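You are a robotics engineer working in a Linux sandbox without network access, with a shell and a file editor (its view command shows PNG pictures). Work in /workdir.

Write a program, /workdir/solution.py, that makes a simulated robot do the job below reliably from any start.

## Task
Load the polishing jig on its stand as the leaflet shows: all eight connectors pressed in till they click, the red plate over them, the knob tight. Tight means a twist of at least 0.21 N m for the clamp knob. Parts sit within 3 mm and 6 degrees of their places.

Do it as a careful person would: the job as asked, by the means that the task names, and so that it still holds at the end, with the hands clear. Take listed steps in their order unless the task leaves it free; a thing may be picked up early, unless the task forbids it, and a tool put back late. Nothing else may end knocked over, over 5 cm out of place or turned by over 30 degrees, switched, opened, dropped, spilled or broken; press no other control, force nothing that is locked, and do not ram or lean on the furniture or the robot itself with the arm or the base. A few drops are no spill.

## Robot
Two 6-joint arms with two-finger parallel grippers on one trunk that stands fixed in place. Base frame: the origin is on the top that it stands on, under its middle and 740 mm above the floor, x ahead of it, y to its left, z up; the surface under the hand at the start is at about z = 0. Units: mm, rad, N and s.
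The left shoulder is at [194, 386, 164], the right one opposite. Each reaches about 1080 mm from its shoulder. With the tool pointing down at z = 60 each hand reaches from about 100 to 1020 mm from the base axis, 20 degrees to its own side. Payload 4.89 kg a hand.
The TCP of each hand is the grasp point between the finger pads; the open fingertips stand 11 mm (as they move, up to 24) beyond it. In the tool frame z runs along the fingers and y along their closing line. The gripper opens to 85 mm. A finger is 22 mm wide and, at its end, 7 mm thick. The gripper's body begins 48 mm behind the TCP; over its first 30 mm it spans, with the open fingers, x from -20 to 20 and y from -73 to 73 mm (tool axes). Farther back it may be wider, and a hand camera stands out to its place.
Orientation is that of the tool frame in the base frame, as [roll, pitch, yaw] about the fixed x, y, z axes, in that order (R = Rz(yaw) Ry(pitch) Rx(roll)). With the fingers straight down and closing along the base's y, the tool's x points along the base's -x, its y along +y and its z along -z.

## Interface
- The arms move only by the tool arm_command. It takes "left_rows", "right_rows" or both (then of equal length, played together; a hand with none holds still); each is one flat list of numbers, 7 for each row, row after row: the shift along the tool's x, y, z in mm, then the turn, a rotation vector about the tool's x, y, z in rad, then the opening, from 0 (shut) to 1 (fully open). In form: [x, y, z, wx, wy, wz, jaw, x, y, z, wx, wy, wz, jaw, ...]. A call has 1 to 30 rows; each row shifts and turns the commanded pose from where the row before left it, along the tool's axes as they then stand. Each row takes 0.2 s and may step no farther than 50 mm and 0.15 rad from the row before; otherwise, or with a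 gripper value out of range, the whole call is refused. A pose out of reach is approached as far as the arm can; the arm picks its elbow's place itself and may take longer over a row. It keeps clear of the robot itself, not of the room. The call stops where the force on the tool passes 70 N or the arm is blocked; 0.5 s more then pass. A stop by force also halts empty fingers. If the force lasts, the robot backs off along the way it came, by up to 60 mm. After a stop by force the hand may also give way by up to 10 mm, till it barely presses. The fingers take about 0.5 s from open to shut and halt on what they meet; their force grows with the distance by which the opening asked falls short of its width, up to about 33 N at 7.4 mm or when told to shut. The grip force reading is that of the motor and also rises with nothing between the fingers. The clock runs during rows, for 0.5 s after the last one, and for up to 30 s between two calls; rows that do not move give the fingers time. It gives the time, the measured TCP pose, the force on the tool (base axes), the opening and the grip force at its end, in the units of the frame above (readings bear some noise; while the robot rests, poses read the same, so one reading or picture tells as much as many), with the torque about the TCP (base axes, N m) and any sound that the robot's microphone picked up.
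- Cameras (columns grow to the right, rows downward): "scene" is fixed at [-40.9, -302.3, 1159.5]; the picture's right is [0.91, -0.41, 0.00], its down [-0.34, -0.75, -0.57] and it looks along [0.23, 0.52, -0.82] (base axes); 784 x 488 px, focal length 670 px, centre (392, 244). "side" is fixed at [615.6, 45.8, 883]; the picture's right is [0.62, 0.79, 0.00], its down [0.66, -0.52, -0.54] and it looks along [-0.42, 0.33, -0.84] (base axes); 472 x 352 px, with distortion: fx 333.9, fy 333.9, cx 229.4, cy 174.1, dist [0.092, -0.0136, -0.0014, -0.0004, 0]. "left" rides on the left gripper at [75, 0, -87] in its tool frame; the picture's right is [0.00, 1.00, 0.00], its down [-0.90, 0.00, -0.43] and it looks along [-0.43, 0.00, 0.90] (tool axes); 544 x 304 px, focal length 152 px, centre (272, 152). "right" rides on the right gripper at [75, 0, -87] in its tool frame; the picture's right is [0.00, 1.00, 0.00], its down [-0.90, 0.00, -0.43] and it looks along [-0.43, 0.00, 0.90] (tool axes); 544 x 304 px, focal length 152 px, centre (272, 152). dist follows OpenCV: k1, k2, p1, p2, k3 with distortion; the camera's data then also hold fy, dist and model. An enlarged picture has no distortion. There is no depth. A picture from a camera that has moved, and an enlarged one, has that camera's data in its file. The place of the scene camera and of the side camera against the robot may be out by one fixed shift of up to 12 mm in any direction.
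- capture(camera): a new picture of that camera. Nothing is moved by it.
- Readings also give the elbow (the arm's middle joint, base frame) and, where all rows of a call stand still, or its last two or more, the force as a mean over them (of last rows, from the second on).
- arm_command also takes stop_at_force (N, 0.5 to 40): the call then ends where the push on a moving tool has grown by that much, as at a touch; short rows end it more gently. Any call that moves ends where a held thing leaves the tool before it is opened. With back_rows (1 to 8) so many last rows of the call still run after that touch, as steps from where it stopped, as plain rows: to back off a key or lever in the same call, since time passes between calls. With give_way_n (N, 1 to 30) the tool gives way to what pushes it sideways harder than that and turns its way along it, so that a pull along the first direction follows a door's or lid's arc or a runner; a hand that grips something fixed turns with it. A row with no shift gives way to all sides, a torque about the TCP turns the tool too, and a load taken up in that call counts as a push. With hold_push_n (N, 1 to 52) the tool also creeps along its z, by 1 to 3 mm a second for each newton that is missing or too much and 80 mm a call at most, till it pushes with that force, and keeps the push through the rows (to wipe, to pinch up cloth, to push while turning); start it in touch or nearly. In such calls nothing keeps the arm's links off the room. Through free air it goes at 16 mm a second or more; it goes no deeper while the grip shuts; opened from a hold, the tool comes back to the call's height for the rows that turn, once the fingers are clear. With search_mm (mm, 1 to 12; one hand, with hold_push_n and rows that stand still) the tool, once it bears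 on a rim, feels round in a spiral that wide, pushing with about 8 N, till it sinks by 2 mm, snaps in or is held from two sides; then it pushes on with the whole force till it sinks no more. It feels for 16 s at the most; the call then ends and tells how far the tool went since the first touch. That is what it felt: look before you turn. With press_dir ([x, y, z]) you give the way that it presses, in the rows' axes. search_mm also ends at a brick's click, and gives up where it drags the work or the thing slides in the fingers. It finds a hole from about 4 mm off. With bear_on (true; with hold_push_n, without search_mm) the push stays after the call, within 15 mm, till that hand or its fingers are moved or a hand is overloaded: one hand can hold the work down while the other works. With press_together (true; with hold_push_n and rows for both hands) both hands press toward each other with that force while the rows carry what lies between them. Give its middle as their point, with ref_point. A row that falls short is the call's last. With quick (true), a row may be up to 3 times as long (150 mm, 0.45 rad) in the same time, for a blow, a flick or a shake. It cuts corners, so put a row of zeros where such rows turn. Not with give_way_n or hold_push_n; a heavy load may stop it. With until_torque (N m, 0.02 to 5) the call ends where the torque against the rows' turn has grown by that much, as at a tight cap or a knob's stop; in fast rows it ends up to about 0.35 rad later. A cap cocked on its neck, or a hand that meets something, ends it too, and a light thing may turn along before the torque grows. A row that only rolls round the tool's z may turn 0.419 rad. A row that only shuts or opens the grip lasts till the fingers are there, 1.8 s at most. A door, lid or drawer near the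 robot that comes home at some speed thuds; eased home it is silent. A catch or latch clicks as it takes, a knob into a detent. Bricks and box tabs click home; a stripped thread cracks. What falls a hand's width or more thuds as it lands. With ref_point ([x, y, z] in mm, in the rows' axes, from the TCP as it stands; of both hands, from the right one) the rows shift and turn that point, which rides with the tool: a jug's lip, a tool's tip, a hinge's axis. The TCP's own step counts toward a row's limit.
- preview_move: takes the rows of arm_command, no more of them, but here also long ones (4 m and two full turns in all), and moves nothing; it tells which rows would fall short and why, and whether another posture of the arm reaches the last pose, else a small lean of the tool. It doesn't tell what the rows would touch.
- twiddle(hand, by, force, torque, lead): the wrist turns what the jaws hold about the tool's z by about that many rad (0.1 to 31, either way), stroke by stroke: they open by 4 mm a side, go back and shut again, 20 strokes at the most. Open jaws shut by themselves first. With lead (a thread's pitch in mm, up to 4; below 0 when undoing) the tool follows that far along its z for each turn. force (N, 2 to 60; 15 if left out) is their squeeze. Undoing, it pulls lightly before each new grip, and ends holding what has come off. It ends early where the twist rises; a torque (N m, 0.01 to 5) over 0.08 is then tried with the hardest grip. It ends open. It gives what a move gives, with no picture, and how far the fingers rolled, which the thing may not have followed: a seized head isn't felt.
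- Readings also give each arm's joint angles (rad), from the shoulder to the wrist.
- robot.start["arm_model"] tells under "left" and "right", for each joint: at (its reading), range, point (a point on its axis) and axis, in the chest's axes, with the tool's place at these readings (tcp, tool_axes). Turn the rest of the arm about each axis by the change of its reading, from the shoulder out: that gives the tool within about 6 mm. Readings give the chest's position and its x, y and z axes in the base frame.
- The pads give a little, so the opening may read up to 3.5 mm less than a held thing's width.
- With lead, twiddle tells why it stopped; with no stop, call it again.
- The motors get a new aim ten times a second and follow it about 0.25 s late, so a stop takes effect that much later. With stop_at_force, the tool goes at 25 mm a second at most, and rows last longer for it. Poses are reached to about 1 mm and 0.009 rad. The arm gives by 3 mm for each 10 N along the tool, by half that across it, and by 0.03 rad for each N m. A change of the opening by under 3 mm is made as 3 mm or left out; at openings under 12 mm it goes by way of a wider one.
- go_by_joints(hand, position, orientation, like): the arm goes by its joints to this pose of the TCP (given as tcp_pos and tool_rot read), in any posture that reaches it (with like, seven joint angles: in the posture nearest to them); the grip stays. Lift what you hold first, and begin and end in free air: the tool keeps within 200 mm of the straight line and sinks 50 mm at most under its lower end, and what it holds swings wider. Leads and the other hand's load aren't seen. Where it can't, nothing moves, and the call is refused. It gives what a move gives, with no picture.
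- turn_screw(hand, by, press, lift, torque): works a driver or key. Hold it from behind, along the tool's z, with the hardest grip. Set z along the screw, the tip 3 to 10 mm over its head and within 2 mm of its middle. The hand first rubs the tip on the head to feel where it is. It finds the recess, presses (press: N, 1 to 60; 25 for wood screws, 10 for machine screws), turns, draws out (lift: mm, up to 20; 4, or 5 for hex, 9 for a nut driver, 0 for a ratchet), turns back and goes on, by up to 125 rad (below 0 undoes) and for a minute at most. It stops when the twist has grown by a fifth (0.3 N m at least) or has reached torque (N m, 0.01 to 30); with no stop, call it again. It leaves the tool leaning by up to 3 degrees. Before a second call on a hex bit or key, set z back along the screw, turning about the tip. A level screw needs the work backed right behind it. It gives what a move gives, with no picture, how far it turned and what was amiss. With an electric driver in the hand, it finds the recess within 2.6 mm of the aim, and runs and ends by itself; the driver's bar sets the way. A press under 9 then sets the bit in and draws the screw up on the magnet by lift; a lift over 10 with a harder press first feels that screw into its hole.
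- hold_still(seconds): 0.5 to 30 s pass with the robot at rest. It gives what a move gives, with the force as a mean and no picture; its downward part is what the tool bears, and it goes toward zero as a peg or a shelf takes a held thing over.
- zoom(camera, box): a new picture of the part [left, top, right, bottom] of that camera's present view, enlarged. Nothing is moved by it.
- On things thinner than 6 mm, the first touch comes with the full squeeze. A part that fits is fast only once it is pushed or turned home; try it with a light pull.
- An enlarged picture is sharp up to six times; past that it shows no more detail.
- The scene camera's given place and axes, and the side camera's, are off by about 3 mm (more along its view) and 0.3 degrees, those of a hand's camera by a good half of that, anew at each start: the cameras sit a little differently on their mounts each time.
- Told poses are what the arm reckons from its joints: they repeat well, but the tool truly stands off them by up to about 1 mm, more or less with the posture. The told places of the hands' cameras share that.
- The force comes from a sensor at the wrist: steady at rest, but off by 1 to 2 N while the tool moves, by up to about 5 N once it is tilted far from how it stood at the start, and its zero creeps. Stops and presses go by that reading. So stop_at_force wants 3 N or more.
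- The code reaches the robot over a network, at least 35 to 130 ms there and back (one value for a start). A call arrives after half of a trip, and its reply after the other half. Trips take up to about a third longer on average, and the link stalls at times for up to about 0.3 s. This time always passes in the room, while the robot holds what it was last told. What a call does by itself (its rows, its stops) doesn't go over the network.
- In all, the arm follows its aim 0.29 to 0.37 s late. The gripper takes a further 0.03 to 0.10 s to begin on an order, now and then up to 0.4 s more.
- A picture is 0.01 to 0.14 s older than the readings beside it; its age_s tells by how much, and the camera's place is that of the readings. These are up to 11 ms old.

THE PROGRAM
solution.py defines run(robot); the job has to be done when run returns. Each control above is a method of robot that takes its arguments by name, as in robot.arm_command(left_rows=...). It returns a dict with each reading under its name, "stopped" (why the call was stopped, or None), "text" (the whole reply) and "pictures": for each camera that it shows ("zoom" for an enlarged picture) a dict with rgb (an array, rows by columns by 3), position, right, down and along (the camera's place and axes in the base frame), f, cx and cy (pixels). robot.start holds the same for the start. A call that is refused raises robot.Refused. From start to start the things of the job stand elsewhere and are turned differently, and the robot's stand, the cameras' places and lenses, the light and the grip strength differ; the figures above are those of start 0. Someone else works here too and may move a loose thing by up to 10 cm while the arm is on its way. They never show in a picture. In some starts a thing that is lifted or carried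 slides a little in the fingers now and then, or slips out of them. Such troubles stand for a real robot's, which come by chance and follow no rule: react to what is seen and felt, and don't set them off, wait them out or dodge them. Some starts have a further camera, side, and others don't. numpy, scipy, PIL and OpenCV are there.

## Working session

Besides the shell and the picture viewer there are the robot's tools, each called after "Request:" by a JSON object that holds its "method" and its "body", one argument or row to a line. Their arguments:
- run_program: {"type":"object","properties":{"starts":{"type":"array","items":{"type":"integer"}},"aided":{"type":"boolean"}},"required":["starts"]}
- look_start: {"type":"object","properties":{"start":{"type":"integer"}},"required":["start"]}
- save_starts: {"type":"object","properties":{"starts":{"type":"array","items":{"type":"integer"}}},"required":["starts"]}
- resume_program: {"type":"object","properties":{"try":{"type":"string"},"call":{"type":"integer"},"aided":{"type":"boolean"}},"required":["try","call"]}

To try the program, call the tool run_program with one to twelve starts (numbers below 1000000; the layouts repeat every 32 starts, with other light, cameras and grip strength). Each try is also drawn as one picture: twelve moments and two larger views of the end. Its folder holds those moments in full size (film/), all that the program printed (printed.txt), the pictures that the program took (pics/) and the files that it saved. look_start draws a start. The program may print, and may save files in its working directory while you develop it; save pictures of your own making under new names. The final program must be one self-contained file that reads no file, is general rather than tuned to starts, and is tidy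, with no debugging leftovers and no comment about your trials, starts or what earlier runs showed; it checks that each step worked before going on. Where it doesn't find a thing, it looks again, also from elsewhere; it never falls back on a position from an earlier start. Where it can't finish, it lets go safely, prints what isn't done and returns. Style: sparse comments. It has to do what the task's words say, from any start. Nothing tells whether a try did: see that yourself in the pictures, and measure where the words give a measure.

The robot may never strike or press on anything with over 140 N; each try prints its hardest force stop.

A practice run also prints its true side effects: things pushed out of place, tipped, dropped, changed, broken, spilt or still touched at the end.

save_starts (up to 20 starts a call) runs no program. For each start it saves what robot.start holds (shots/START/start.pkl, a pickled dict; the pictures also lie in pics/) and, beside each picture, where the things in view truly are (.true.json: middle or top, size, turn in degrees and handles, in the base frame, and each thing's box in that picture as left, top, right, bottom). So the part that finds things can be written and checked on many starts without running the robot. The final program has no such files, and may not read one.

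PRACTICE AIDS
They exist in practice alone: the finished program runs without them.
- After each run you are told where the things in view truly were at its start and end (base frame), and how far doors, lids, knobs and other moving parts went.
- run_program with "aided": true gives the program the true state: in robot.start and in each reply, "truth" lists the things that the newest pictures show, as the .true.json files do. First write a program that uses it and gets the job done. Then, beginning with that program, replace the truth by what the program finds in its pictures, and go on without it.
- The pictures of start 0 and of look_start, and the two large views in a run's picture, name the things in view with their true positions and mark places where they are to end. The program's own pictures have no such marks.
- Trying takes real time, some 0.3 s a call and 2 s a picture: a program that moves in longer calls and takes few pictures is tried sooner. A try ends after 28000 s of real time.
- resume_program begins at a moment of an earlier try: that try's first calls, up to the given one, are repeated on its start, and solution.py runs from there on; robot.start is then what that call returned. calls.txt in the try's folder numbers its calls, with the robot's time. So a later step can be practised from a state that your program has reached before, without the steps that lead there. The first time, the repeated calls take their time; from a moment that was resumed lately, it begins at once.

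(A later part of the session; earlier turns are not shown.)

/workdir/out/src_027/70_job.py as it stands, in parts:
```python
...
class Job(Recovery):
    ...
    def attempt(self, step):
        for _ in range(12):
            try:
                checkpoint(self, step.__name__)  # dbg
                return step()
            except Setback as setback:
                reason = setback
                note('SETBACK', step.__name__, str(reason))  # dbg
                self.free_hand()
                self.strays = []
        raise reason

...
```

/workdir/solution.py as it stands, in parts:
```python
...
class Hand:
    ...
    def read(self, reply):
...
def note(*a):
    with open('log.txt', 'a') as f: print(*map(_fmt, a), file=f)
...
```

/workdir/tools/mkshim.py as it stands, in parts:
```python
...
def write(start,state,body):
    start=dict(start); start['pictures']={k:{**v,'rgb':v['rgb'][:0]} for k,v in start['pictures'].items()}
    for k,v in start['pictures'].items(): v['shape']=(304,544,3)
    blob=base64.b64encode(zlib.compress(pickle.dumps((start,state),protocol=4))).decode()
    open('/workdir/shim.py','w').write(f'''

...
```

Request:
{"method": "run_program", "body": {
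  "starts": [54,68,81,82,88,73,76,65,78]
}}

```text
start 54: the program ran to its end; ended at 1193 s after 952 calls; force stops 0; side effects: none; picture: runs/029_start54/film.png
truly, at the start (base frame, mm): eight-port jig middle [117.0, 663.0, 34.0], turned -135.0 degrees; hold-down plate middle [310.0, 632.0, 11.0], turned -65.0 degrees; clamp knob middle [394.0, 342.0, 10.0], turned 161.0 degrees; unpolished connector middle [262.0, 286.0, 44.0], turned -88.0 degrees; unpolished connector middle [263.0, 256.0, 44.0], turned -88.0 degrees; unpolished connector middle [264.0, 226.0, 44.0], turned -88.0 degrees; unpolished connector middle [265.0, 196.0, 44.0], turned -88.0 degrees; unpolished connector middle [310.0, 287.0, 44.0], turned -88.0 degrees; unpolished connector middle [311.0, 257.0, 44.0], turned -88.0 degrees; unpolished connector middle [312.0, 227.0, 44.0], turned -88.0 degrees; unpolished connector middle [313.0, 197.0, 44.0], turned -88.0 degrees; leaflet middle [568.0, 470.0, 133.0], turned -91.0 degrees; clamp bar middle [370.0, -75.0, 10.0], turned -89.0 degrees; plug saddle middle [290.0, -75.0, 18.0], turned -92.0 degrees; connector holder middle [288.0, 241.0, 13.0], turned -88.0 degrees; leaflet middle [569.0, -320.0, 133.0], turned -90.0 degrees
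truly, at the end (base frame, mm): eight-port jig middle [250.0, 470.0, 56.0], turned 89.0 degrees; hold-down plate middle [250.0, 470.0, 66.0], turned 43.0 degrees; clamp knob middle [250.0, 470.0, 87.0], turned -32.0 degrees; unpolished connector middle [279.0, 498.0, 58.0], turned -90.0 degrees; unpolished connector middle [278.0, 441.0, 58.0], turned -90.0 degrees; unpolished connector middle [251.0, 510.0, 58.0], turned -91.0 degrees; unpolished connector middle [222.0, 498.0, 58.0], turned 90.0 degrees; unpolished connector middle [290.0, 469.0, 58.0], turned 89.0 degrees; unpolished connector middle [250.0, 430.0, 58.0], turned 90.0 degrees; unpolished connector middle [222.0, 442.0, 58.0], turned 90.0 degrees; unpolished connector middle [210.0, 470.0, 58.0], turned 89.0 degrees; leaflet middle [569.0, -320.0, 133.0], turned -90.0 degrees; connector holder middle [288.0, 242.0, 13.0], turned -88.0 degrees; leaflet middle [568.0, 470.0, 133.0], turned -91.0 degrees
The jig is loaded and its knob is tight.

start 68: the program ran to its end; ended at 863 s after 658 calls; force stops 0; side effects: none; picture: runs/029_start68/film.png
truly, at the start (base frame, mm): eight-port jig middle [83.0, -99.0, 34.0], turned -125.0 degrees; hold-down plate middle [76.0, 109.0, 11.0], turned 130.0 degrees; clamp knob middle [296.0, -160.0, 10.0], turned 68.0 degrees; unpolished connector middle [207.0, -345.0, 44.0], turned -65.0 degrees; unpolished connector middle [219.0, -373.0, 44.0], turned -65.0 degrees; unpolished connector middle [232.0, -400.0, 44.0], turned -65.0 degrees; unpolished connector middle [244.0, -427.0, 44.0], turned -65.0 degrees; unpolished connector middle [250.0, -325.0, 44.0], turned -65.0 degrees; unpolished connector middle [263.0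, -353.0, 44.0], turned -65.0 degrees; unpolished connector middle [275.0, -380.0, 44.0], turned -65.0 degrees; unpolished connector middle [288.0, -407.0, 44.0], turned -65.0 degrees; leaflet middle [418.0, -30.0, 133.0], turned -47.0 degrees; leaflet middle [570.0, 344.0, 133.0], turned 135.0 degrees
truly, at the end (base frame, mm): eight-port jig middle [198.0, -198.0, 56.0], turned 135.0 degrees; hold-down plate middle [198.0, -198.0, 66.0], turned -1.0 degrees; clamp knob middle [198.0, -198.0, 87.0], turned 59.0 degrees; unpolished connector middle [198.0, -158.0, 58.0], turned -45.0 degrees; unpolished connector middle [158.0, -198.0, 58.0], turned -45.0 degrees; unpolished connector middle [170.0, -169.0, 58.0], turned -45.0 degrees; unpolished connector middle [238.0, -198.0, 58.0], turned 135.0 degrees; unpolished connector middle [226.0, -226.0, 59.0], turned -45.0 degrees; unpolished connector middle [198.0, -238.0, 58.0], turned -45.0 degrees; unpolished connector middle [226.0, -170.0, 58.0], turned 135.0 degrees; unpolished connector middle [169.0, -226.0, 58.0], turned -45.0 degrees; connector holder middle [247.0, -376.0, 13.0], turned -65.0 degrees; leaflet middle [418.0, -30.0, 133.0], turned -47.0 degrees; leaflet middle [570.0, 344.0, 133.0], turned 135.0 degrees
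The jig is loaded and its knob is tight.

start 81: the program ran to its end; ended at 838 s after 641 calls; force stops 0; side effects: none; picture: runs/029_start81/film.png
truly, at the start (base frame, mm): eight-port jig middle [12.0, -264.0, 34.0], turned 131.0 degrees; hold-down plate middle [97.0, 151.0, 11.0], turned -48.0 degrees; clamp knob middle [398.0, -409.0, 10.0], turned -77.0 degrees; unpolished connector middle [367.0, -253.0, 44.0], turned -45.0 degrees; unpolished connector middle [388.0, -275.0, 44.0], turned -45.0 degrees; unpolished connector middle [409.0, -296.0, 44.0], turned -45.0 degrees; unpolished connector middle [430.0, -317.0, 44.0], turned -45.0 degrees; unpolished connector middle [401.0, -219.0, 44.0], turned -45.0 degrees; unpolished connector middle [422.0, -241.0, 44.0], turned -45.0 degrees; unpolished connector middle [443.0, -262.0, 44.0], turned -45.0 degrees; unpolished connector middle [464.0, -283.0, 44.0], turned -45.0 degrees; leaflet middle [448.0, -25.0, 133.0], turned -43.0 degrees; plug saddle middle [552.0, -615.0, 18.0], turned -43.0 degrees; plug saddle middle [612.0, -555.0, 18.0], turned -47.0 degrees; connector holder middle [415.0, -268.0, 13.0], turned -45.0 degrees; clamp bar middle [668.0, -498.0, 10.0], turned -44.0 degrees
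truly, at the end (base frame, mm): eight-port jig middle [198.0, -198.0, 56.0], turned 135.0 degrees; hold-down plate middle [198.0, -198.0, 66.0], turned 44.0 degrees; clamp knob middle [198.0, -198.0, 87.0], turned -48.0 degrees; unpolished connector middle [198.0, -158.0, 58.0], turned -45.0 degrees; unpolished connector middle [170.0, -170.0, 58.0], turned -45.0 degrees; unpolished connector middle [226.0, -227.0, 58.0], turned -46.0 degrees; unpolished connector middle [198.0, -238.0, 58.0], turned 134.0 degrees; unpolished connector middle [170.0, -226.0, 58.0], turned 135.0 degrees; unpolished connector middle [227.0, -170.0, 58.0], turned -45.0 degrees; unpolished connector middle [158.0, -198.0, 58.0], turned -46.0 degrees; unpolished connector middle [238.0, -198.0, 58.0], turned -45.0 degrees; connector holder middle [415.0, -268.0, 13.0], turned -45.0 degrees; leaflet middle [448.0, -25.0, 133.0], turned -43.0 degrees; leaflet middle [570.0, 344.0, 133.0], turned 135.0 degrees
The jig is loaded and its knob is tight.

start 82: the program ran to its end; ended at 968 s after 793 calls; force stops 0; side effects: none; picture: runs/029_start82/film.png
truly, at the start (base frame, mm): eight-port jig middle [292.0, 196.0, 34.0], turned 37.0 degrees; hold-down plate middle [420.0, -113.0, 11.0], turned 71.0 degrees; clamp knob middle [144.0, -305.0, 10.0], turned -48.0 degrees; unpolished connector middle [308.0, -257.0, 44.0], turned -104.0 degrees; unpolished connector middle [301.0, -286.0, 44.0], turned -104.0 degrees; unpolished connector middle [293.0, -315.0, 44.0], turned -104.0 degrees; unpolished connector middle [286.0, -344.0, 44.0], turned -104.0 degrees; unpolished connector middle [354.0, -269.0, 44.0], turned -104.0 degrees; unpolished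 connector middle [347.0, -298.0, 44.0], turned -104.0 degrees; unpolished connector middle [340.0, -327.0, 44.0], turned -104.0 degrees; unpolished connector middle [332.0, -356.0, 44.0], turned -104.0 degrees; leaflet middle [628.0, -84.0, 133.0], turned -90.0 degrees; fixture base middle [300.0, -870.0, 57.0], turned -90.0 degrees; plug saddle middle [340.0, -625.0, 18.0], turned -92.0 degrees; plug saddle middle [255.0, -625.0, 18.0], turned -88.0 degrees; clamp bar middle [420.0, -625.0, 10.0], turned -89.0 degrees
truly, at the end (base frame, mm): eight-port jig middle [300.0, -80.0, 56.0], turned 89.0 degrees; hold-down plate middle [300.0, -80.0, 66.0], turned 44.0 degrees; clamp knob middle [300.0, -80.0, 87.0], turned 95.0 degrees; unpolished connector middle [300.0, -120.0, 58.0], turned -90.0 degrees; unpolished connector middle [271.0, -108.0, 58.0], turned -90.0 degrees; unpolished connector middle [300.0, -40.0, 58.0], turned -91.0 degrees; unpolished connector middle [272.0, -52.0, 58.0], turned 89.0 degrees; unpolished connector middle [328.0, -109.0, 58.0], turned -90.0 degrees; unpolished connector middle [329.0, -52.0, 58.0], turned -90.0 degrees; unpolished connector middle [340.0, -81.0, 58.0], turned -91.0 degrees; unpolished connector middle [260.0, -79.0, 58.0], turned -91.0 degrees; connector holder middle [320.0, -306.0, 13.0], turned -104.0 degrees; leaflet middle [628.0, -84.0, 133.0], turned -90.0 degrees
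The jig is loaded and its knob is tight.

start 88: the program ran to its end; ended at 783 s after 595 calls; force stops 0; side effects: none; picture: runs/029_start88/film.png
truly, at the start (base frame, mm): eight-port jig middle [55.0, 737.0, 34.0], turned -167.0 degrees; hold-down plate middle [326.0, 779.0, 11.0], turned 45.0 degrees; clamp knob middle [400.0, 492.0, 10.0], turned -38.0 degrees; unpolished connector middle [307.0, 386.0, 44.0], turned -75.0 degrees; unpolished connector middle [315.0, 357.0, 44.0], turned -75.0 degrees; unpolished connector middle [322.0, 328.0, 44.0], turned -75.0 degrees; unpolished connector middle [330.0, 299.0, 44.0], turned -75.0 degrees; unpolished connector middle [353.0, 398.0, 44.0], turned -75.0 degrees; unpolished connector middle [361.0, 369.0, 44.0], turned -75.0 degrees; unpolished connector middle [369.0, 340.0, 44.0], turned -75.0 degrees; unpolished connector middle [376.0, 311.0, 44.0], turned -75.0 degrees; clamp bar middle [370.0, 25.0, 10.0], turned -89.0 degrees; plug saddle middle [290.0, 25.0, 18.0], turned -92.0 degrees; leaflet middle [569.0, -220.0, 133.0], turned -90.0 degrees; plug saddle middle [205.0, 25.0, 18.0], turned -88.0 degrees; fixture base middle [250.0, -220.0, 57.0], turned -90.0 degrees
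truly, at the end (base frame, mm): eight-port jig middle [250.0, 570.0, 56.0], turned 90.0 degrees; hold-down plate middle [251.0, 570.0, 66.0], turned 44.0 degrees; clamp knob middle [250.0, 570.0, 87.0], turned -18.0 degrees; unpolished connector middle [222.0, 598.0, 58.0], turned -90.0 degrees; unpolished connector middle [250.0, 530.0, 58.0], turned -90.0 degrees; unpolished connector middle [290.0, 570.0, 58.0], turned -90.0 degrees; unpolished connector middle [210.0, 570.0, 58.0], turned 90.0 degrees; unpolished connector middle [251.0, 610.0, 59.0], turned -90.0 degrees; unpolished connector middle [222.0, 542.0, 58.0], turned 90.0 degrees; unpolished connector middle [279.0, 598.0, 58.0], turned 90.0 degrees; unpolished connector middle [278.0, 541.0, 58.0], turned 90.0 degrees; connector holder middle [342.0, 348.0, 13.0], turned -75.0 degrees; orange field plug middle [352.0, -390.0, 14.0], turned -88.0 degrees; fixture base middle [250.0, -220.0, 57.0], turned -90.0 degrees; leaflet middle [544.0, 456.0, 133.0], turned -92.0 degrees; leaflet middle [569.0, -220.0, 133.0], turned -90.0 degrees
The jig is loaded and its knob is tight.

start 73: the program ran to its end; ended at 1021 s after 790 calls; force stops 0; side effects: none; picture: runs/029_start73/film.png
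truly, at the start (base frame, mm): eight-port jig middle [149.0, 631.0, 34.0], turned -149.0 degrees; hold-down plate middle [376.0, 679.0, 11.0], turned -47.0 degrees; clamp knob middle [364.0, 479.0, 10.0], turned -47.0 degrees; unpolished connector middle [205.0, 350.0, 44.0], turned -88.0 degrees; unpolished connector middle [206.0, 320.0, 44.0], turned -88.0 degrees; unpolished connector middle [208.0, 290.0, 44.0], turned -88.0 degrees; unpolished connector middle [209.0, 260.0, 44.0], turned -88.0 degrees; unpolished connector middle [253.0, 352.0, 44.0], turned -88.0 degrees; unpolished connector middle [254.0, 322.0, 44.0], turned -88.0 degrees; unpolished connector middle [256.0, 292.0, 44.0], turned -88.0 degrees; unpolished connector middle [257.0, 262.0, 44.0], turned -88.0 degrees; clamp bar middle [370.0, -75.0, 10.0], turned -89.0 degrees; plug saddle middle [290.0, -75.0, 18.0], turned -92.0 degrees; plug saddle middle [205.0, -75.0, 18.0], turned -88.0 degrees; leaflet middle [569.0, -320.0, 133.0], turned -90.0 degrees
truly, at the end (base frame, mm): eight-port jig middle [250.0, 470.0, 56.0], turned 89.0 degrees; hold-down plate middle [250.0, 470.0, 66.0], turned 89.0 degrees; clamp knob middle [250.0, 470.0, 87.0], turned 91.0 degrees; unpolished connector middle [210.0, 470.0, 58.0], turned -91.0 degrees; unpolished connector middle [279.0, 498.0, 58.0], turned 90.0 degrees; unpolished connector middle [290.0, 469.0, 58.0], turned 90.0 degrees; unpolished connector middle [278.0, 441.0, 58.0], turned 89.0 degrees; unpolished connector middle [222.0, 498.0, 58.0], turned -90.0 degrees; unpolished connector middle [222.0, 442.0, 58.0], turned -90.0 degrees; unpolished connector middle [250.0, 430.0, 59.0], turned -91.0 degrees; unpolished connector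 middle [251.0, 510.0, 59.0], turned 89.0 degrees; connector holder middle [231.0, 306.0, 13.0], turned -87.0 degrees; fixture base middle [250.0, -320.0, 57.0], turned -90.0 degrees; leaflet middle [569.0, -320.0, 133.0], turned -90.0 degrees; leaflet middle [573.0, 451.0, 133.0], turned -90.0 degrees; orange field plug middle [352.0, -490.0, 14.0], turned -88.0 degrees
The jig is loaded and its knob is tight.

start 76: the program ran to its end; ended at 880 s after 621 calls; force stops 0; side effects: none; picture: runs/029_start76/film.png
truly, at the start (base frame, mm): eight-port jig middle [168.0, 638.0, 34.0], turned 67.0 degrees; hold-down plate middle [344.0, 595.0, 11.0], turned -79.0 degrees; clamp knob middle [298.0, 268.0, 10.0], turned 159.0 degrees; unpolished connector middle [172.0, 310.0, 44.0], turned -112.0 degrees; unpolished connector middle [161.0, 282.0, 44.0], turned -112.0 degrees; unpolished connector middle [149.0, 255.0, 44.0], turned -112.0 degrees; unpolished connector middle [138.0, 227.0, 44.0], turned -112.0 degrees; unpolished connector middle [217.0, 292.0, 44.0], turned -112.0 degrees; unpolished connector middle [205.0, 264.0, 44.0], turned -112.0 degrees; unpolished connector middle [194.0, 236.0, 44.0], turned -112.0 degrees; unpolished connector middle [183.0, 209.0, 44.0], turned -112.0 degrees; clamp bar middle [420.0, -125.0, 10.0], turned -89.0 degrees; plug saddle middle [340.0, -125.0, 18.0], turned -92.0 degrees
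truly, at the end (base frame, mm): eight-port jig middle [300.0, 420.0, 56.0], turned -90.0 degrees; hold-down plate middle [300.0, 420.0, 66.0], turned -91.0 degrees; clamp knob middle [300.0, 420.0, 87.0], turned -173.0 degrees; unpolished connector middle [328.0, 392.0, 58.0], turned -90.0 degrees; unpolished connector middle [340.0, 420.0, 58.0], turned -90.0 degrees; unpolished connector middle [300.0, 460.0, 58.0], turned 90.0 degrees; unpolished connector middle [272.0, 449.0, 58.0], turned 89.0 degrees; unpolished connector middle [328.0, 448.0, 58.0], turned 90.0 degrees; unpolished connector middle [300.0, 380.0, 58.0], turned -90.0 degrees; unpolished connector middle [260.0, 420.0, 59.0], turned -90.0 degrees; unpolished connector middle [271.0, 392.0, 58.0], turned -91.0 degrees; connector holder middle [177.0, 259.0, 13.0], turned -112.0 degrees; fixture base middle [300.0, -370.0, 57.0], turned -90.0 degrees; leaflet middle [610.0, 463.0, 133.0], turned -88.0 degrees; plug saddle middle [340.0, -125.0, 18.0], turned -92.0 degrees; plug saddle middle [255.0, -125.0, 18.0], turned -88.0 degrees
The jig is loaded and its knob is tight.

start 65: the program ran to its end; ended at 871 s after 626 calls; force stops 0; side effects: none; picture: runs/029_start65/film.png
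truly, at the start (base frame, mm): eight-port jig middle [194.0, 74.0, 34.0], turned -111.0 degrees; hold-down plate middle [443.0, -192.0, 11.0], turned 173.0 degrees; clamp knob middle [293.0, -189.0, 10.0], turned -109.0 degrees; unpolished connector middle [257.0, -250.0, 44.0], turned -98.0 degrees; unpolished connector middle [252.0, -279.0, 44.0], turned -98.0 degrees; unpolished connector middle [248.0, -309.0, 44.0], turned -98.0 degrees; unpolished connector middle [244.0, -339.0, 44.0], turned -98.0 degrees; unpolished connector middle [304.0, -256.0, 44.0], turned -98.0 degrees; unpolished connector middle [300.0, -286.0, 44.0], turned -98.0 degrees; unpolished connector middle [296.0, -316.0, 44.0], turned -98.0 degrees; unpolished connector middle [292.0, -345.0, 44.0], turned -98.0 degrees; leaflet middle [624.0, -79.0, 133.0], turned -89.0 degrees; clamp bar middle [420.0, -625.0, 10.0], turned -89.0 degrees; plug saddle middle [340.0, -625.0, 18.0], turned -92.0 degrees; plug saddle middle [255.0, -625.0, 18.0], turned -88.0 degrees; connector holder middle [274.0, -298.0, 13.0], turned -98.0 degrees
truly, at the end (base frame, mm): eight-port jig middle [300.0, -80.0, 56.0], turned -91.0 degrees; hold-down plate middle [300.0, -80.0, 66.0], turned 180.0 degrees; clamp knob middle [300.0, -80.0, 87.0], turned -173.0 degrees; unpolished connector middle [300.0, -120.0, 58.0], turned -90.0 degrees; unpolished connector middle [271.0, -108.0, 58.0], turned -91.0 degrees; unpolished connector middle [300.0, -40.0, 59.0], turned -91.0 degrees; unpolished connector middle [272.0, -51.0, 58.0], turned 90.0 degrees; unpolished connector middle [328.0, -108.0, 58.0], turned -91.0 degrees; unpolished connector middle [340.0, -80.0, 58.0], turned -91.0 degrees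; unpolished connector middle [260.0, -80.0, 58.0], turned -91.0 degrees; unpolished connector middle [329.0, -52.0, 58.0], turned -91.0 degrees; connector holder middle [274.0, -298.0, 13.0], turned -98.0 degrees; leaflet middle [624.0, -79.0, 133.0], turned -89.0 degrees
The jig is loaded and its knob is tight.

start 78: the program ran to its end; ended at 948 s after 764 calls; force stops 0; side effects: none; picture: runs/029_start78/film.png
truly, at the start (base frame, mm): eight-port jig middle [18.0, -180.0, 34.0], turned -163.0 degrees; hold-down plate middle [87.0, 78.0, 11.0], turned -42.0 degrees; clamp knob middle [253.0, -146.0, 10.0], turned -110.0 degrees; unpolished connector middle [338.0, -306.0, 44.0], turned -40.0 degrees; unpolished connector middle [361.0, -326.0, 44.0], turned -40.0 degrees; unpolished connector middle [384.0, -345.0, 44.0], turned -40.0 degrees; unpolished connector middle [407.0, -364.0, 44.0], turned -40.0 degrees; unpolished connector middle [369.0, -270.0, 44.0], turned -40.0 degrees; unpolished connector middle [392.0, -289.0, 44.0], turned -40.0 degrees; unpolished connector middle [415.0, -308.0, 44.0], turned -40.0 degrees; unpolished connector middle [438.0, -328.0, 44.0], turned -40.0 degrees; leaflet middle [479.0, -48.0, 133.0], turned -41.0 degrees; plug saddle middle [552.0, -615.0, 18.0], turned -43.0 degrees; plug saddle middle [612.0, -555.0, 18.0], turned -47.0 degrees; clamp bar middle [668.0, -498.0, 10.0], turned -44.0 degrees; connector holder middle [388.0, -317.0, 13.0], turned -40.0 degrees
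truly, at the end (base frame, mm): eight-port jig middle [198.0, -198.0, 56.0], turned -46.0 degrees; hold-down plate middle [198.0, -198.0, 67.0], turned -136.0 degrees; clamp knob middle [198.0, -198.0, 88.0], turned -137.0 degrees; unpolished connector middle [158.0, -198.0, 58.0], turned -45.0 degrees; unpolished connector middle [238.0, -198.0, 58.0], turned -46.0 degrees; unpolished connector middle [226.0, -227.0, 59.0], turned -46.0 degrees; unpolished connector middle [198.0, -238.0, 58.0], turned 135.0 degrees; unpolished connector middle [170.0, -226.0, 58.0], turned 134.0 degrees; unpolished connector middle [227.0, -170.0, 58.0], turned -46.0 degrees; unpolished connector middle [198.0, -158.0, 58.0], turned -46.0 degrees; unpolished connector middle [170.0, -169.0, 58.0], turned -45.0 degrees; connector holder middle [388.0, -317.0, 13.0], turned -40.0 degrees; leaflet middle [479.0, -48.0, 133.0], turned -41.0 degrees; leaflet middle [570.0, 344.0, 133.0], turned 135.0 degrees
The jig is loaded and its knob is tight.
```

```bash
cd /workdir && tools/sm 029; grep -H "NEAR" runs/029_*/log.txt | cut -c1-170 | head -20; grep -c "apart" runs/029_*/log.txt; grep -h "^PLAN" runs/029_start81/log.txt | tail -3
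```

```text
029_start54 snaps 8 presses 11 pushed 0 twist 0.37 n 55 thud 0 | 
029_start65 snaps 8 presses 11 pushed 0 twist 0.36 n 23 thud 0 | 
029_start68 snaps 8 presses 12 pushed 0 twist 0.36 n 25 thud 0 | 
029_start73 snaps 8 presses 16 pushed 0 twist 0.37 n 18 thud 0 | 
029_start76 snaps 8 presses 12 pushed 0 twist 0.35 n 10 thud 0 | load_jig the fingers missed the jig;
029_start78 snaps 8 presses 11 pushed 0 twist 0.36 n 51 thud 0 | 
029_start81 snaps 8 presses 11 pushed 0 twist 0.39 n 20 thud 0 | 
029_start82 snaps 8 presses 11 pushed 0 twist 0.33 n 38 thud 0 | 
029_start88 snaps 8 presses 11 pushed 0 twist 0.37 n 17 thud 0 | 
runs/029_start68/log.txt:  NEAR right 167.73 [84.7 150.5 300.0 y-92.5 t0.0] [329.0 285.8 319.5 y179.9 t0.2]
runs/029_start68/log.txt:  NEAR right 167.54 [194.6 -193.7 139.5 y135.2 t17.2] [329.0 285.8 319.5 y179.9 t0.2]
runs/029_start54/log.txt:0
runs/029_start65/log.txt:0
runs/029_start68/log.txt:0
runs/029_start73/log.txt:0
runs/029_start76/log.txt:0
runs/029_start78/log.txt:0
runs/029_start81/log.txt:0
runs/029_start82/log.txt:6
runs/029_start88/log.txt:0
PLAN right 3 0 -> 7 0 hold 1 lean 0.1 cost 0.06 0.07
PLAN left None 10 -> None 7 hold 9 lean 0.5 cost 0.25 0.35
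PLAN right None 21 -> None 10 hold 0 lean 0.0 cost 0.0 0.0
```

```bash
cd /workdir && python3 - <<'E'
p='/workdir/src/70_job.py'
s=open(p).read()
assert s.count("                reason = setback\n")==1
s=s.replace("                reason = setback\n","                reason = setback\n                print(f\"Setback: {reason}.\")\n")
open(p,'w').write(s)
E
./build.sh final && cp solution.py out/final_b.py && grep -n "def attempt" -A12 solution.py && awk 'length>120' solution.py | wc -l && grep -c "note(\|open(" solution.py; python3 -m pyflakes solution.py 2>&1 | head
```

```text
1986:    def attempt(self, step):
1987-        for _ in range(12):
1988-            try:
1989-                return step()
1990-            except Setback as setback:
1991-                reason = setback
1992-                print(f"Setback: {reason}.")
1993-                self.free_hand()
1994-                self.strays = []
1995-        raise reason
1996-
1997-    def load_connectors(self):
1998-        for _ in range(30):
0
0
python3.13: No module named pyflakes
```

Request:
{"method": "run_program", "body": {
  "starts": [110,111,112,113,114,115,116,117,118,119]
}}

```text
start 110: the program ran to its end; ended at 807 s after 613 calls; force stops 0; side effects: none; picture: runs/030_start110/film.png
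truly, at the start (base frame, mm): eight-port jig middle [18.0, -180.0, 34.0], turned -163.0 degrees; hold-down plate middle [87.0, 78.0, 11.0], turned -42.0 degrees; clamp knob middle [253.0, -146.0, 10.0], turned -110.0 degrees; unpolished connector middle [338.0, -306.0, 44.0], turned -40.0 degrees; unpolished connector middle [361.0, -326.0, 44.0], turned -40.0 degrees; unpolished connector middle [384.0, -345.0, 44.0], turned -40.0 degrees; unpolished connector middle [407.0, -364.0, 44.0], turned -40.0 degrees; unpolished connector middle [369.0, -270.0, 44.0], turned -40.0 degrees; unpolished connector middle [392.0, -289.0, 44.0], turned -40.0 degrees; unpolished connector middle [415.0, -308.0, 44.0], turned -40.0 degrees; unpolished connector middle [438.0, -328.0, 44.0], turned -40.0 degrees; leaflet middle [479.0, -48.0, 133.0], turned -41.0 degrees; connector holder middle [388.0, -317.0, 13.0], turned -40.0 degrees; plug saddle middle [552.0, -615.0, 18.0], turned -43.0 degrees; plug saddle middle [612.0, -555.0, 18.0], turned -47.0 degrees; clamp bar middle [668.0, -498.0, 10.0], turned -44.0 degrees
truly, at the end (base frame, mm): eight-port jig middle [198.0, -198.0, 56.0], turned -46.0 degrees; hold-down plate middle [198.0, -198.0, 66.0], turned -137.0 degrees; clamp knob middle [198.0, -198.0, 87.0], turned -142.0 degrees; unpolished connector middle [158.0, -198.0, 58.0], turned -46.0 degrees; unpolished connector middle [238.0, -198.0, 58.0], turned -46.0 degrees; unpolished connector middle [226.0, -226.0, 58.0], turned -46.0 degrees; unpolished connector middle [198.0, -238.0, 58.0], turned 134.0 degrees; unpolished connector middle [169.0, -226.0, 58.0], turned 134.0 degrees; unpolished connector middle [227.0, -170.0, 58.0], turned -45.0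 degrees; unpolished connector middle [198.0, -158.0, 58.0], turned -46.0 degrees; unpolished connector middle [170.0, -169.0, 58.0], turned -45.0 degrees; connector holder middle [388.0, -317.0, 13.0], turned -40.0 degrees; leaflet middle [479.0, -48.0, 133.0], turned -41.0 degrees; leaflet middle [570.0, 344.0, 133.0], turned 135.0 degrees
The jig is loaded and its knob is tight.

start 111: the program ran to its end; ended at 1103 s after 828 calls; force stops 0; side effects: none; picture: runs/030_start111/film.png
truly, at the start (base frame, mm): eight-port jig middle [316.0, 668.0, 34.0], turned 165.0 degrees; hold-down plate middle [366.0, 502.0, 11.0], turned -66.0 degrees; clamp knob middle [343.0, 373.0, 10.0], turned -145.0 degrees; unpolished connector middle [353.0, 299.0, 44.0], turned -118.0 degrees; unpolished connector middle [339.0, 272.0, 44.0], turned -118.0 degrees; unpolished connector middle [324.0, 246.0, 44.0], turned -118.0 degrees; unpolished connector middle [310.0, 219.0, 44.0], turned -118.0 degrees; unpolished connector middle [395.0, 276.0, 44.0], turned -118.0 degrees; unpolished connector middle [381.0, 250.0, 44.0], turned -118.0 degrees; unpolished connector middle [367.0, 223.0, 44.0], turned -118.0 degrees; unpolished connector middle [353.0, 197.0, 44.0], turned -118.0 degrees; clamp bar middle [370.0, -75.0, 10.0], turned -89.0 degrees; plug saddle middle [290.0, -75.0, 18.0], turned -92.0 degrees; connector holder middle [353.0, 248.0, 13.0], turned -118.0 degrees; plug saddle middle [205.0, -75.0, 18.0], turned -88.0 degrees; leaflet middle [569.0, -320.0, 133.0], turned -90.0 degrees
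truly, at the end (base frame, mm): eight-port jig middle [250.0, 470.0, 56.0], turned -90.0 degrees; hold-down plate middle [250.0, 470.0, 66.0], turned 89.0 degrees; clamp knob middle [250.0, 470.0, 87.0], turned -34.0 degrees; unpolished connector middle [251.0, 510.0, 58.0], turned 90.0 degrees; unpolished connector middle [290.0, 470.0, 58.0], turned 90.0 degrees; unpolished connector middle [222.0, 499.0, 58.0], turned 90.0 degrees; unpolished connector middle [250.0, 430.0, 58.0], turned 90.0 degrees; unpolished connector middle [278.0, 441.0, 58.0], turned 89.0 degrees; unpolished connector middle [279.0, 498.0, 58.0], turned 89.0 degrees; unpolished connector middle [222.0, 442.0, 58.0], turned 89.0 degrees; unpolished connector middle [210.0, 470.0, 59.0], turned 90.0 degrees; connector holder middle [353.0, 248.0, 13.0], turned -118.0 degrees; fixture base middle [250.0, -320.0, 57.0], turned -90.0 degrees; leaflet middle [569.0, 470.0, 133.0], turned -90.0 degrees; leaflet middle [569.0, -320.0, 133.0], turned -90.0 degrees; orange field plug middle [352.0, -490.0, 14.0], turned -88.0 degrees
The jig is loaded and its knob is tight.

start 112: the program ran to its end; ended at 1374 s after 1102 calls; force stops 0; side effects: none; picture: runs/030_start112/film.png
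truly, at the start (base frame, mm): eight-port jig middle [147.0, 633.0, 34.0], turned -25.0 degrees; hold-down plate middle [370.0, 547.0, 11.0], turned 65.0 degrees; clamp knob middle [293.0, 92.0, 10.0], turned -109.0 degrees; unpolished connector middle [128.0, 214.0, 44.0], turned -76.0 degrees; unpolished connector middle [135.0, 185.0, 44.0], turned -76.0 degrees; unpolished connector middle [143.0, 156.0, 44.0], turned -76.0 degrees; unpolished connector middle [150.0, 127.0, 44.0], turned -76.0 degrees; unpolished connector middle [175.0, 226.0, 44.0], turned -76.0 degrees; unpolished connector middle [182.0, 197.0, 44.0], turned -76.0 degrees; unpolished connector middle [189.0, 168.0, 44.0], turned -76.0 degrees; unpolished connector middle [196.0, 139.0, 44.0], turned -76.0 degrees; leaflet middle [621.0, 409.0, 133.0], turned -91.0 degrees; plug saddle middle [340.0, -175.0, 18.0], turned -92.0 degrees; clamp bar middle [420.0, -175.0, 10.0], turned -89.0 degrees; connector holder middle [162.0, 176.0, 13.0], turned -76.0 degrees; plug saddle middle [255.0, -175.0, 18.0], turned -88.0 degrees
truly, at the end (base frame, mm): eight-port jig middle [300.0, 370.0, 56.0], turned -91.0 degrees; hold-down plate middle [300.0, 370.0, 66.0], turned 44.0 degrees; clamp knob middle [300.0, 370.0, 87.0], turned -70.0 degrees; unpolished connector middle [328.0, 341.0, 58.0], turned -91.0 degrees; unpolished connector middle [272.0, 342.0, 58.0], turned -91.0 degrees; unpolished connector middle [340.0, 370.0, 58.0], turned 89.0 degrees; unpolished connector middle [301.0, 410.0, 58.0], turned 89.0 degrees; unpolished connector middle [300.0, 330.0, 58.0], turned -91.0 degrees; unpolished connector middle [272.0, 399.0, 58.0], turned -90.0 degrees; unpolished connector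 middle [260.0, 370.0, 58.0], turned 89.0 degrees; unpolished connector middle [329.0, 398.0, 58.0], turned -91.0 degrees; leaflet middle [619.0, -420.0, 133.0], turned -90.0 degrees; connector holder middle [162.0, 176.0, 13.0], turned -76.0 degrees; leaflet middle [621.0, 409.0, 133.0], turned -91.0 degrees; clamp bar middle [420.0, -175.0, 10.0], turned -89.0 degrees; plug saddle middle [340.0, -175.0, 18.0], turned -92.0 degrees
Setback: a connector doesn't click.
The jig is loaded and its knob is tight.

start 113: the program ran to its end; ended at 791 s after 615 calls; force stops 0; side effects: none; picture: runs/030_start113/film.png
truly, at the start (base frame, mm): eight-port jig middle [12.0, -264.0, 34.0], turned 131.0 degrees; hold-down plate middle [97.0, 151.0, 11.0], turned -48.0 degrees; clamp knob middle [398.0, -409.0, 10.0], turned -77.0 degrees; unpolished connector middle [367.0, -253.0, 44.0], turned -45.0 degrees; unpolished connector middle [388.0, -275.0, 44.0], turned -45.0 degrees; unpolished connector middle [409.0, -296.0, 44.0], turned -45.0 degrees; unpolished connector middle [430.0, -317.0, 44.0], turned -45.0 degrees; unpolished connector middle [401.0, -219.0, 44.0], turned -45.0 degrees; unpolished connector middle [422.0, -241.0, 44.0], turned -45.0 degrees; unpolished connector middle [443.0, -262.0, 44.0], turned -45.0 degrees; unpolished connector middle [464.0, -283.0, 44.0], turned -45.0 degrees; leaflet middle [448.0, -25.0, 133.0], turned -43.0 degrees; plug saddle middle [552.0, -615.0, 18.0], turned -43.0 degrees; plug saddle middle [612.0, -555.0, 18.0], turned -47.0 degrees; clamp bar middle [668.0, -498.0, 10.0], turned -44.0 degrees; connector holder middle [415.0, -268.0, 13.0], turned -45.0 degrees
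truly, at the end (base frame, mm): eight-port jig middle [198.0, -198.0, 56.0], turned 134.0 degrees; hold-down plate middle [198.0, -198.0, 66.0], turned 44.0 degrees; clamp knob middle [198.0, -198.0, 87.0], turned -40.0 degrees; unpolished connector middle [199.0, -158.0, 58.0], turned -45.0 degrees; unpolished connector middle [170.0, -169.0, 59.0], turned -45.0 degrees; unpolished connector middle [226.0, -227.0, 59.0], turned -45.0 degrees; unpolished connector middle [198.0, -238.0, 58.0], turned 135.0 degrees; unpolished connector middle [170.0, -226.0, 58.0], turned 135.0 degrees; unpolished connector middle [227.0, -170.0, 59.0], turned -46.0 degrees; unpolished connector middle [158.0, -198.0, 58.0], turned -46.0 degrees; unpolished connector middle [238.0, -198.0, 58.0], turned -46.0 degrees; connector holder middle [415.0, -269.0, 13.0], turned -45.0 degrees; leaflet middle [448.0, -25.0, 133.0], turned -43.0 degrees; leaflet middle [570.0, 344.0, 133.0], turned 135.0 degrees
The jig is loaded and its knob is tight.

start 114: the program ran to its end; ended at 1047 s after 852 calls; force stops 0; side effects: none; picture: runs/030_start114/film.png
truly, at the start (base frame, mm): eight-port jig middle [292.0, 196.0, 34.0], turned 37.0 degrees; hold-down plate middle [420.0, -113.0, 11.0], turned 71.0 degrees; clamp knob middle [144.0, -305.0, 10.0], turned -47.0 degrees; unpolished connector middle [308.0, -257.0, 44.0], turned -104.0 degrees; unpolished connector middle [301.0, -286.0, 44.0], turned -104.0 degrees; unpolished connector middle [293.0, -315.0, 44.0], turned -104.0 degrees; unpolished connector middle [286.0, -344.0, 44.0], turned -104.0 degrees; unpolished connector middle [355.0, -268.0, 44.0], turned -104.0 degrees; unpolished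 connector middle [347.0, -297.0, 44.0], turned -104.0 degrees; unpolished connector middle [340.0, -327.0, 44.0], turned -104.0 degrees; unpolished connector middle [332.0, -356.0, 44.0], turned -104.0 degrees; clamp bar middle [420.0, -625.0, 10.0], turned -89.0 degrees; plug saddle middle [340.0, -625.0, 18.0], turned -92.0 degrees; leaflet middle [628.0, -84.0, 133.0], turned -90.0 degrees; plug saddle middle [255.0, -625.0, 18.0], turned -88.0 degrees; connector holder middle [320.0, -306.0, 13.0], turned -104.0 degrees
truly, at the end (base frame, mm): eight-port jig middle [300.0, -80.0, 56.0], turned 89.0 degrees; hold-down plate middle [300.0, -80.0, 66.0], turned 44.0 degrees; clamp knob middle [300.0, -80.0, 87.0], turned 91.0 degrees; unpolished connector middle [300.0, -120.0, 58.0], turned -91.0 degrees; unpolished connector middle [271.0, -108.0, 58.0], turned -90.0 degrees; unpolished connector middle [300.0, -40.0, 58.0], turned -90.0 degrees; unpolished connector middle [272.0, -51.0, 58.0], turned 89.0 degrees; unpolished connector middle [328.0, -108.0, 58.0], turned -90.0 degrees; unpolished connector middle [329.0, -52.0, 58.0], turned -90.0 degrees; unpolished connector middle [340.0, -80.0, 58.0], turned -91.0 degrees; unpolished connector middle [260.0, -80.0, 58.0], turned -91.0 degrees; connector holder middle [320.0, -306.0, 13.0], turned -104.0 degrees; leaflet middle [628.0, -84.0, 133.0], turned -90.0 degrees
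The jig is loaded and its knob is tight.

start 115: the program ran to its end; ended at 894 s after 673 calls; force stops 0; side effects: none; picture: runs/030_start115/film.png
truly, at the start (base frame, mm): eight-port jig middle [171.0, 625.0, 34.0], turned -2.0 degrees; hold-down plate middle [398.0, 629.0, 11.0], turned 113.0 degrees; clamp knob middle [311.0, 193.0, 10.0], turned -107.0 degrees; unpolished connector middle [182.0, 277.0, 44.0], turned -100.0 degrees; unpolished connector middle [177.0, 248.0, 44.0], turned -100.0 degrees; unpolished connector middle [172.0, 218.0, 44.0], turned -100.0 degrees; unpolished connector middle [166.0, 189.0, 44.0], turned -100.0 degrees; unpolished connector middle [229.0, 269.0, 44.0], turned -100.0 degrees; unpolished connector middle [224.0, 239.0, 44.0], turned -100.0 degrees; unpolished connector middle [219.0, 210.0, 44.0], turned -100.0 degrees; unpolished connector middle [214.0, 180.0, 44.0], turned -100.0 degrees; leaflet middle [608.0, 379.0, 133.0], turned -94.0 degrees; clamp bar middle [420.0, -125.0, 10.0], turned -89.0 degrees; plug saddle middle [340.0, -125.0, 18.0], turned -92.0 degrees; plug saddle middle [255.0, -125.0, 18.0], turned -88.0 degrees; connector holder middle [198.0, 229.0, 13.0], turned -100.0 degrees
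truly, at the end (base frame, mm): eight-port jig middle [300.0, 420.0, 56.0], turned -90.0 degrees; hold-down plate middle [300.0, 420.0, 66.0], turned 89.0 degrees; clamp knob middle [300.0, 420.0, 87.0], turned -66.0 degrees; unpolished connector middle [328.0, 392.0, 58.0], turned 90.0 degrees; unpolished connector middle [340.0, 420.0, 58.0], turned 89.0 degrees; unpolished connector middle [300.0, 460.0, 58.0], turned 90.0 degrees; unpolished connector middle [300.0, 380.0, 58.0], turned 90.0 degrees; unpolished connector middle [329.0, 448.0, 58.0], turned -91.0 degrees; unpolished connector middle [272.0, 392.0, 58.0], turned -90.0 degrees; unpolished connector middle [272.0, 449.0, 58.0], turned -90.0 degrees; unpolished connector middle [260.0, 421.0, 59.0], turned 90.0 degrees; connector holder middle [198.0, 229.0, 13.0], turned -100.0 degrees; fixture base middle [300.0, -370.0, 57.0], turned -90.0 degrees; leaflet middle [608.0, 379.0, 133.0], turned -94.0 degrees; plug saddle middle [340.0, -125.0, 18.0], turned -92.0 degrees; plug saddle middle [255.0, -125.0, 18.0], turned -88.0 degrees
The jig is loaded and its knob is tight.

start 116: the program ran to its end; ended at 931 s after 696 calls; force stops 0; side effects: none; picture: runs/030_start116/film.png
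truly, at the start (base frame, mm): eight-port jig middle [158.0, 697.0, 34.0], turned 84.0 degrees; hold-down plate middle [410.0, 665.0, 11.0], turned -48.0 degrees; clamp knob middle [260.0, 547.0, 10.0], turned 22.0 degrees; unpolished connector middle [163.0, 340.0, 44.0], turned -100.0 degrees; unpolished connector middle [158.0, 310.0, 44.0], turned -100.0 degrees; unpolished connector middle [153.0, 281.0, 44.0], turned -100.0 degrees; unpolished connector middle [148.0, 251.0, 44.0], turned -100.0 degrees; unpolished connector middle [211.0, 331.0, 44.0], turned -100.0 degrees; unpolished connector middle [206.0, 302.0, 44.0], turned -100.0 degrees; unpolished connector middle [200.0, 272.0, 44.0], turned -100.0 degrees; unpolished connector middle [195.0, 243.0, 44.0], turned -100.0 degrees; clamp bar middle [420.0, -125.0, 10.0], turned -89.0 degrees; plug saddle middle [340.0, -125.0, 18.0], turned -92.0 degrees; plug saddle middle [255.0, -125.0, 18.0], turned -88.0 degrees; leaflet middle [609.0, 441.0, 133.0], turned -91.0 degrees; connector holder middle [179.0, 291.0, 13.0], turned -100.0 degrees
truly, at the end (base frame, mm): eight-port jig middle [300.0, 420.0, 56.0], turned 89.0 degrees; hold-down plate middle [300.0, 420.0, 66.0], turned -91.0 degrees; clamp knob middle [300.0, 420.0, 87.0], turned -107.0 degrees; unpolished connector middle [328.0, 391.0, 58.0], turned -91.0 degrees; unpolished connector middle [340.0, 419.0, 58.0], turned -91.0 degrees; unpolished connector middle [301.0, 460.0, 58.0], turned 89.0 degrees; unpolished connector middle [272.0, 448.0, 58.0], turned 90.0 degrees; unpolished connector middle [329.0, 448.0, 58.0], turned -90.0 degrees; unpolished connector middle [300.0, 380.0, 58.0], turned -90.0 degrees; unpolished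 connector middle [272.0, 392.0, 58.0], turned -90.0 degrees; unpolished connector middle [260.0, 420.0, 58.0], turned -90.0 degrees; connector holder middle [179.0, 291.0, 13.0], turned -100.0 degrees; fixture base middle [300.0, -370.0, 57.0], turned -90.0 degrees; leaflet middle [609.0, 441.0, 133.0], turned -91.0 degrees; plug saddle middle [340.0, -125.0, 18.0], turned -92.0 degrees; plug saddle middle [255.0, -125.0, 18.0], turned -88.0 degrees
The jig is loaded and its knob is tight.

start 117: the program ran to its end; ended at 886 s after 622 calls; force stops 0; side effects: none; picture: runs/030_start117/film.png
truly, at the start (base frame, mm): eight-port jig middle [249.0, 553.0, 34.0], turned -18.0 degrees; hold-down plate middle [416.0, 442.0, 11.0], turned -95.0 degrees; clamp knob middle [288.0, 170.0, 10.0], turned -133.0 degrees; unpolished connector middle [162.0, 200.0, 44.0], turned -98.0 degrees; unpolished connector middle [158.0, 170.0, 44.0], turned -98.0 degrees; unpolished connector middle [154.0, 140.0, 44.0], turned -98.0 degrees; unpolished connector middle [150.0, 111.0, 44.0], turned -98.0 degrees; unpolished connector middle [210.0, 193.0, 44.0], turned -98.0 degrees; unpolished connector middle [206.0, 164.0, 44.0], turned -98.0 degrees; unpolished connector middle [202.0, 134.0, 44.0], turned -98.0 degrees; unpolished connector middle [198.0, 104.0, 44.0], turned -98.0 degrees; leaflet middle [619.0, 281.0, 133.0], turned -89.0 degrees; connector holder middle [180.0, 152.0, 13.0], turned -98.0 degrees; clamp bar middle [420.0, -225.0, 10.0], turned -89.0 degrees; plug saddle middle [340.0, -225.0, 18.0], turned -92.0 degrees
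truly, at the end (base frame, mm): eight-port jig middle [300.0, 320.0, 56.0], turned 89.0 degrees; hold-down plate middle [301.0, 320.0, 66.0], turned -91.0 degrees; clamp knob middle [300.0, 320.0, 87.0], turned -125.0 degrees; unpolished connector middle [272.0, 292.0, 58.0], turned 90.0 degrees; unpolished connector middle [300.0, 280.0, 58.0], turned -90.0 degrees; unpolished connector middle [272.0, 349.0, 58.0], turned -90.0 degrees; unpolished connector middle [260.0, 320.0, 58.0], turned -91.0 degrees; unpolished connector middle [329.0, 348.0, 58.0], turned -90.0 degrees; unpolished connector middle [328.0, 291.0, 58.0], turned 89.0 degrees; unpolished connector middle [340.0, 320.0, 58.0], turned 89.0 degrees; unpolished connector middle [301.0, 360.0, 59.0], turned 89.0 degrees; connector holder middle [180.0, 152.0, 13.0], turned -98.0 degrees; plug saddle middle [340.0, -225.0, 18.0], turned -92.0 degrees; plug saddle middle [255.0, -225.0, 18.0], turned -88.0 degrees; clamp bar middle [420.0, -225.0, 10.0], turned -89.0 degrees; leaflet middle [619.0, 281.0, 133.0], turned -89.0 degrees
The jig is loaded and its knob is tight.

start 118: the program ran to its end; ended at 1021 s after 796 calls; force stops 0; side effects: none; picture: runs/030_start118/film.png
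truly, at the start (base frame, mm): eight-port jig middle [117.0, 663.0, 34.0], turned -135.0 degrees; hold-down plate middle [310.0, 632.0, 11.0], turned -65.0 degrees; clamp knob middle [394.0, 342.0, 10.0], turned 161.0 degrees; unpolished connector middle [262.0, 286.0, 44.0], turned -88.0 degrees; unpolished connector middle [263.0, 256.0, 44.0], turned -88.0 degrees; unpolished connector middle [264.0, 226.0, 44.0], turned -88.0 degrees; unpolished connector middle [265.0, 196.0, 44.0], turned -88.0 degrees; unpolished connector middle [310.0, 287.0, 44.0], turned -88.0 degrees; unpolished connector middle [311.0, 257.0, 44.0], turned -88.0 degrees; unpolished connector middle [312.0, 227.0, 44.0], turned -88.0 degrees; unpolished connector middle [313.0, 197.0, 44.0], turned -88.0 degrees; leaflet middle [568.0, 470.0, 133.0], turned -91.0 degrees; clamp bar middle [370.0, -75.0, 10.0], turned -89.0 degrees; plug saddle middle [290.0, -75.0, 18.0], turned -92.0 degrees; connector holder middle [288.0, 241.0, 13.0], turned -88.0 degrees; leaflet middle [569.0, -320.0, 133.0], turned -90.0 degrees
truly, at the end (base frame, mm): eight-port jig middle [250.0, 470.0, 56.0], turned 89.0 degrees; hold-down plate middle [250.0, 470.0, 66.0], turned 43.0 degrees; clamp knob middle [250.0, 470.0, 87.0], turned -36.0 degrees; unpolished connector middle [279.0, 498.0, 58.0], turned -90.0 degrees; unpolished connector middle [290.0, 469.0, 58.0], turned 89.0 degrees; unpolished connector middle [278.0, 441.0, 58.0], turned -91.0 degrees; unpolished connector middle [251.0, 510.0, 58.0], turned -90.0 degrees; unpolished connector middle [250.0, 430.0, 58.0], turned -91.0 degrees; unpolished connector middle [222.0, 498.0, 58.0], turned 89.0 degrees; unpolished connector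 middle [210.0, 470.0, 58.0], turned 90.0 degrees; unpolished connector middle [222.0, 442.0, 58.0], turned 89.0 degrees; connector holder middle [288.0, 241.0, 13.0], turned -88.0 degrees; fixture base middle [250.0, -320.0, 57.0], turned -90.0 degrees; leaflet middle [568.0, 470.0, 133.0], turned -91.0 degrees; leaflet middle [569.0, -320.0, 133.0], turned -90.0 degrees; orange field plug middle [352.0, -490.0, 14.0], turned -88.0 degrees
The jig is loaded and its knob is tight.

start 119: the program ran to its end; ended at 1125 s after 861 calls; force stops 0; side effects: none; picture: runs/030_start119/film.png
truly, at the start (base frame, mm): eight-port jig middle [136.0, 677.0, 34.0], turned 104.0 degrees; hold-down plate middle [343.0, 656.0, 11.0], turned 147.0 degrees; clamp knob middle [375.0, 389.0, 10.0], turned -173.0 degrees; unpolished connector middle [312.0, 293.0, 44.0], turned -62.0 degrees; unpolished connector middle [326.0, 267.0, 44.0], turned -62.0 degrees; unpolished connector middle [341.0, 240.0, 44.0], turned -62.0 degrees; unpolished connector middle [355.0, 214.0, 44.0], turned -62.0 degrees; unpolished connector middle [354.0, 316.0, 44.0], turned -62.0 degrees; unpolished connector middle [369.0, 289.0, 44.0], turned -62.0 degrees; unpolished connector middle [383.0, 263.0, 44.0], turned -62.0 degrees; unpolished connector middle [397.0, 236.0, 44.0], turned -62.0 degrees; leaflet middle [565.0, 438.0, 133.0], turned -93.0 degrees; clamp bar middle [370.0, -75.0, 10.0], turned -89.0 degrees; connector holder middle [355.0, 265.0, 13.0], turned -62.0 degrees; plug saddle middle [290.0, -75.0, 18.0], turned -92.0 degrees; plug saddle middle [205.0, -75.0, 18.0], turned -88.0 degrees
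truly, at the end (base frame, mm): eight-port jig middle [250.0, 470.0, 56.0], turned 89.0 degrees; hold-down plate middle [250.0, 470.0, 66.0], turned -92.0 degrees; clamp knob middle [250.0, 470.0, 87.0], turned -17.0 degrees; unpolished connector middle [222.0, 498.0, 58.0], turned 89.0 degrees; unpolished connector middle [279.0, 498.0, 58.0], turned -90.0 degrees; unpolished connector middle [278.0, 441.0, 58.0], turned -91.0 degrees; unpolished connector middle [251.0, 510.0, 58.0], turned -90.0 degrees; unpolished connector middle [250.0, 430.0, 59.0], turned 89.0 degrees; unpolished connector middle [210.0, 471.0, 59.0], turned 89.0 degrees; unpolished connector middle [222.0, 442.0, 58.0], turned 90.0 degrees; unpolished connector middle [290.0, 469.0, 58.0], turned -90.0 degrees; connector holder middle [355.0, 265.0, 13.0], turned -62.0 degrees; fixture base middle [250.0, -320.0, 57.0], turned -90.0 degrees; leaflet middle [565.0, 438.0, 133.0], turned -93.0 degrees; leaflet middle [569.0, -320.0, 133.0], turned -90.0 degrees; orange field plug middle [352.0, -490.0, 14.0], turned -88.0 degrees
The jig is loaded and its knob is tight.
```

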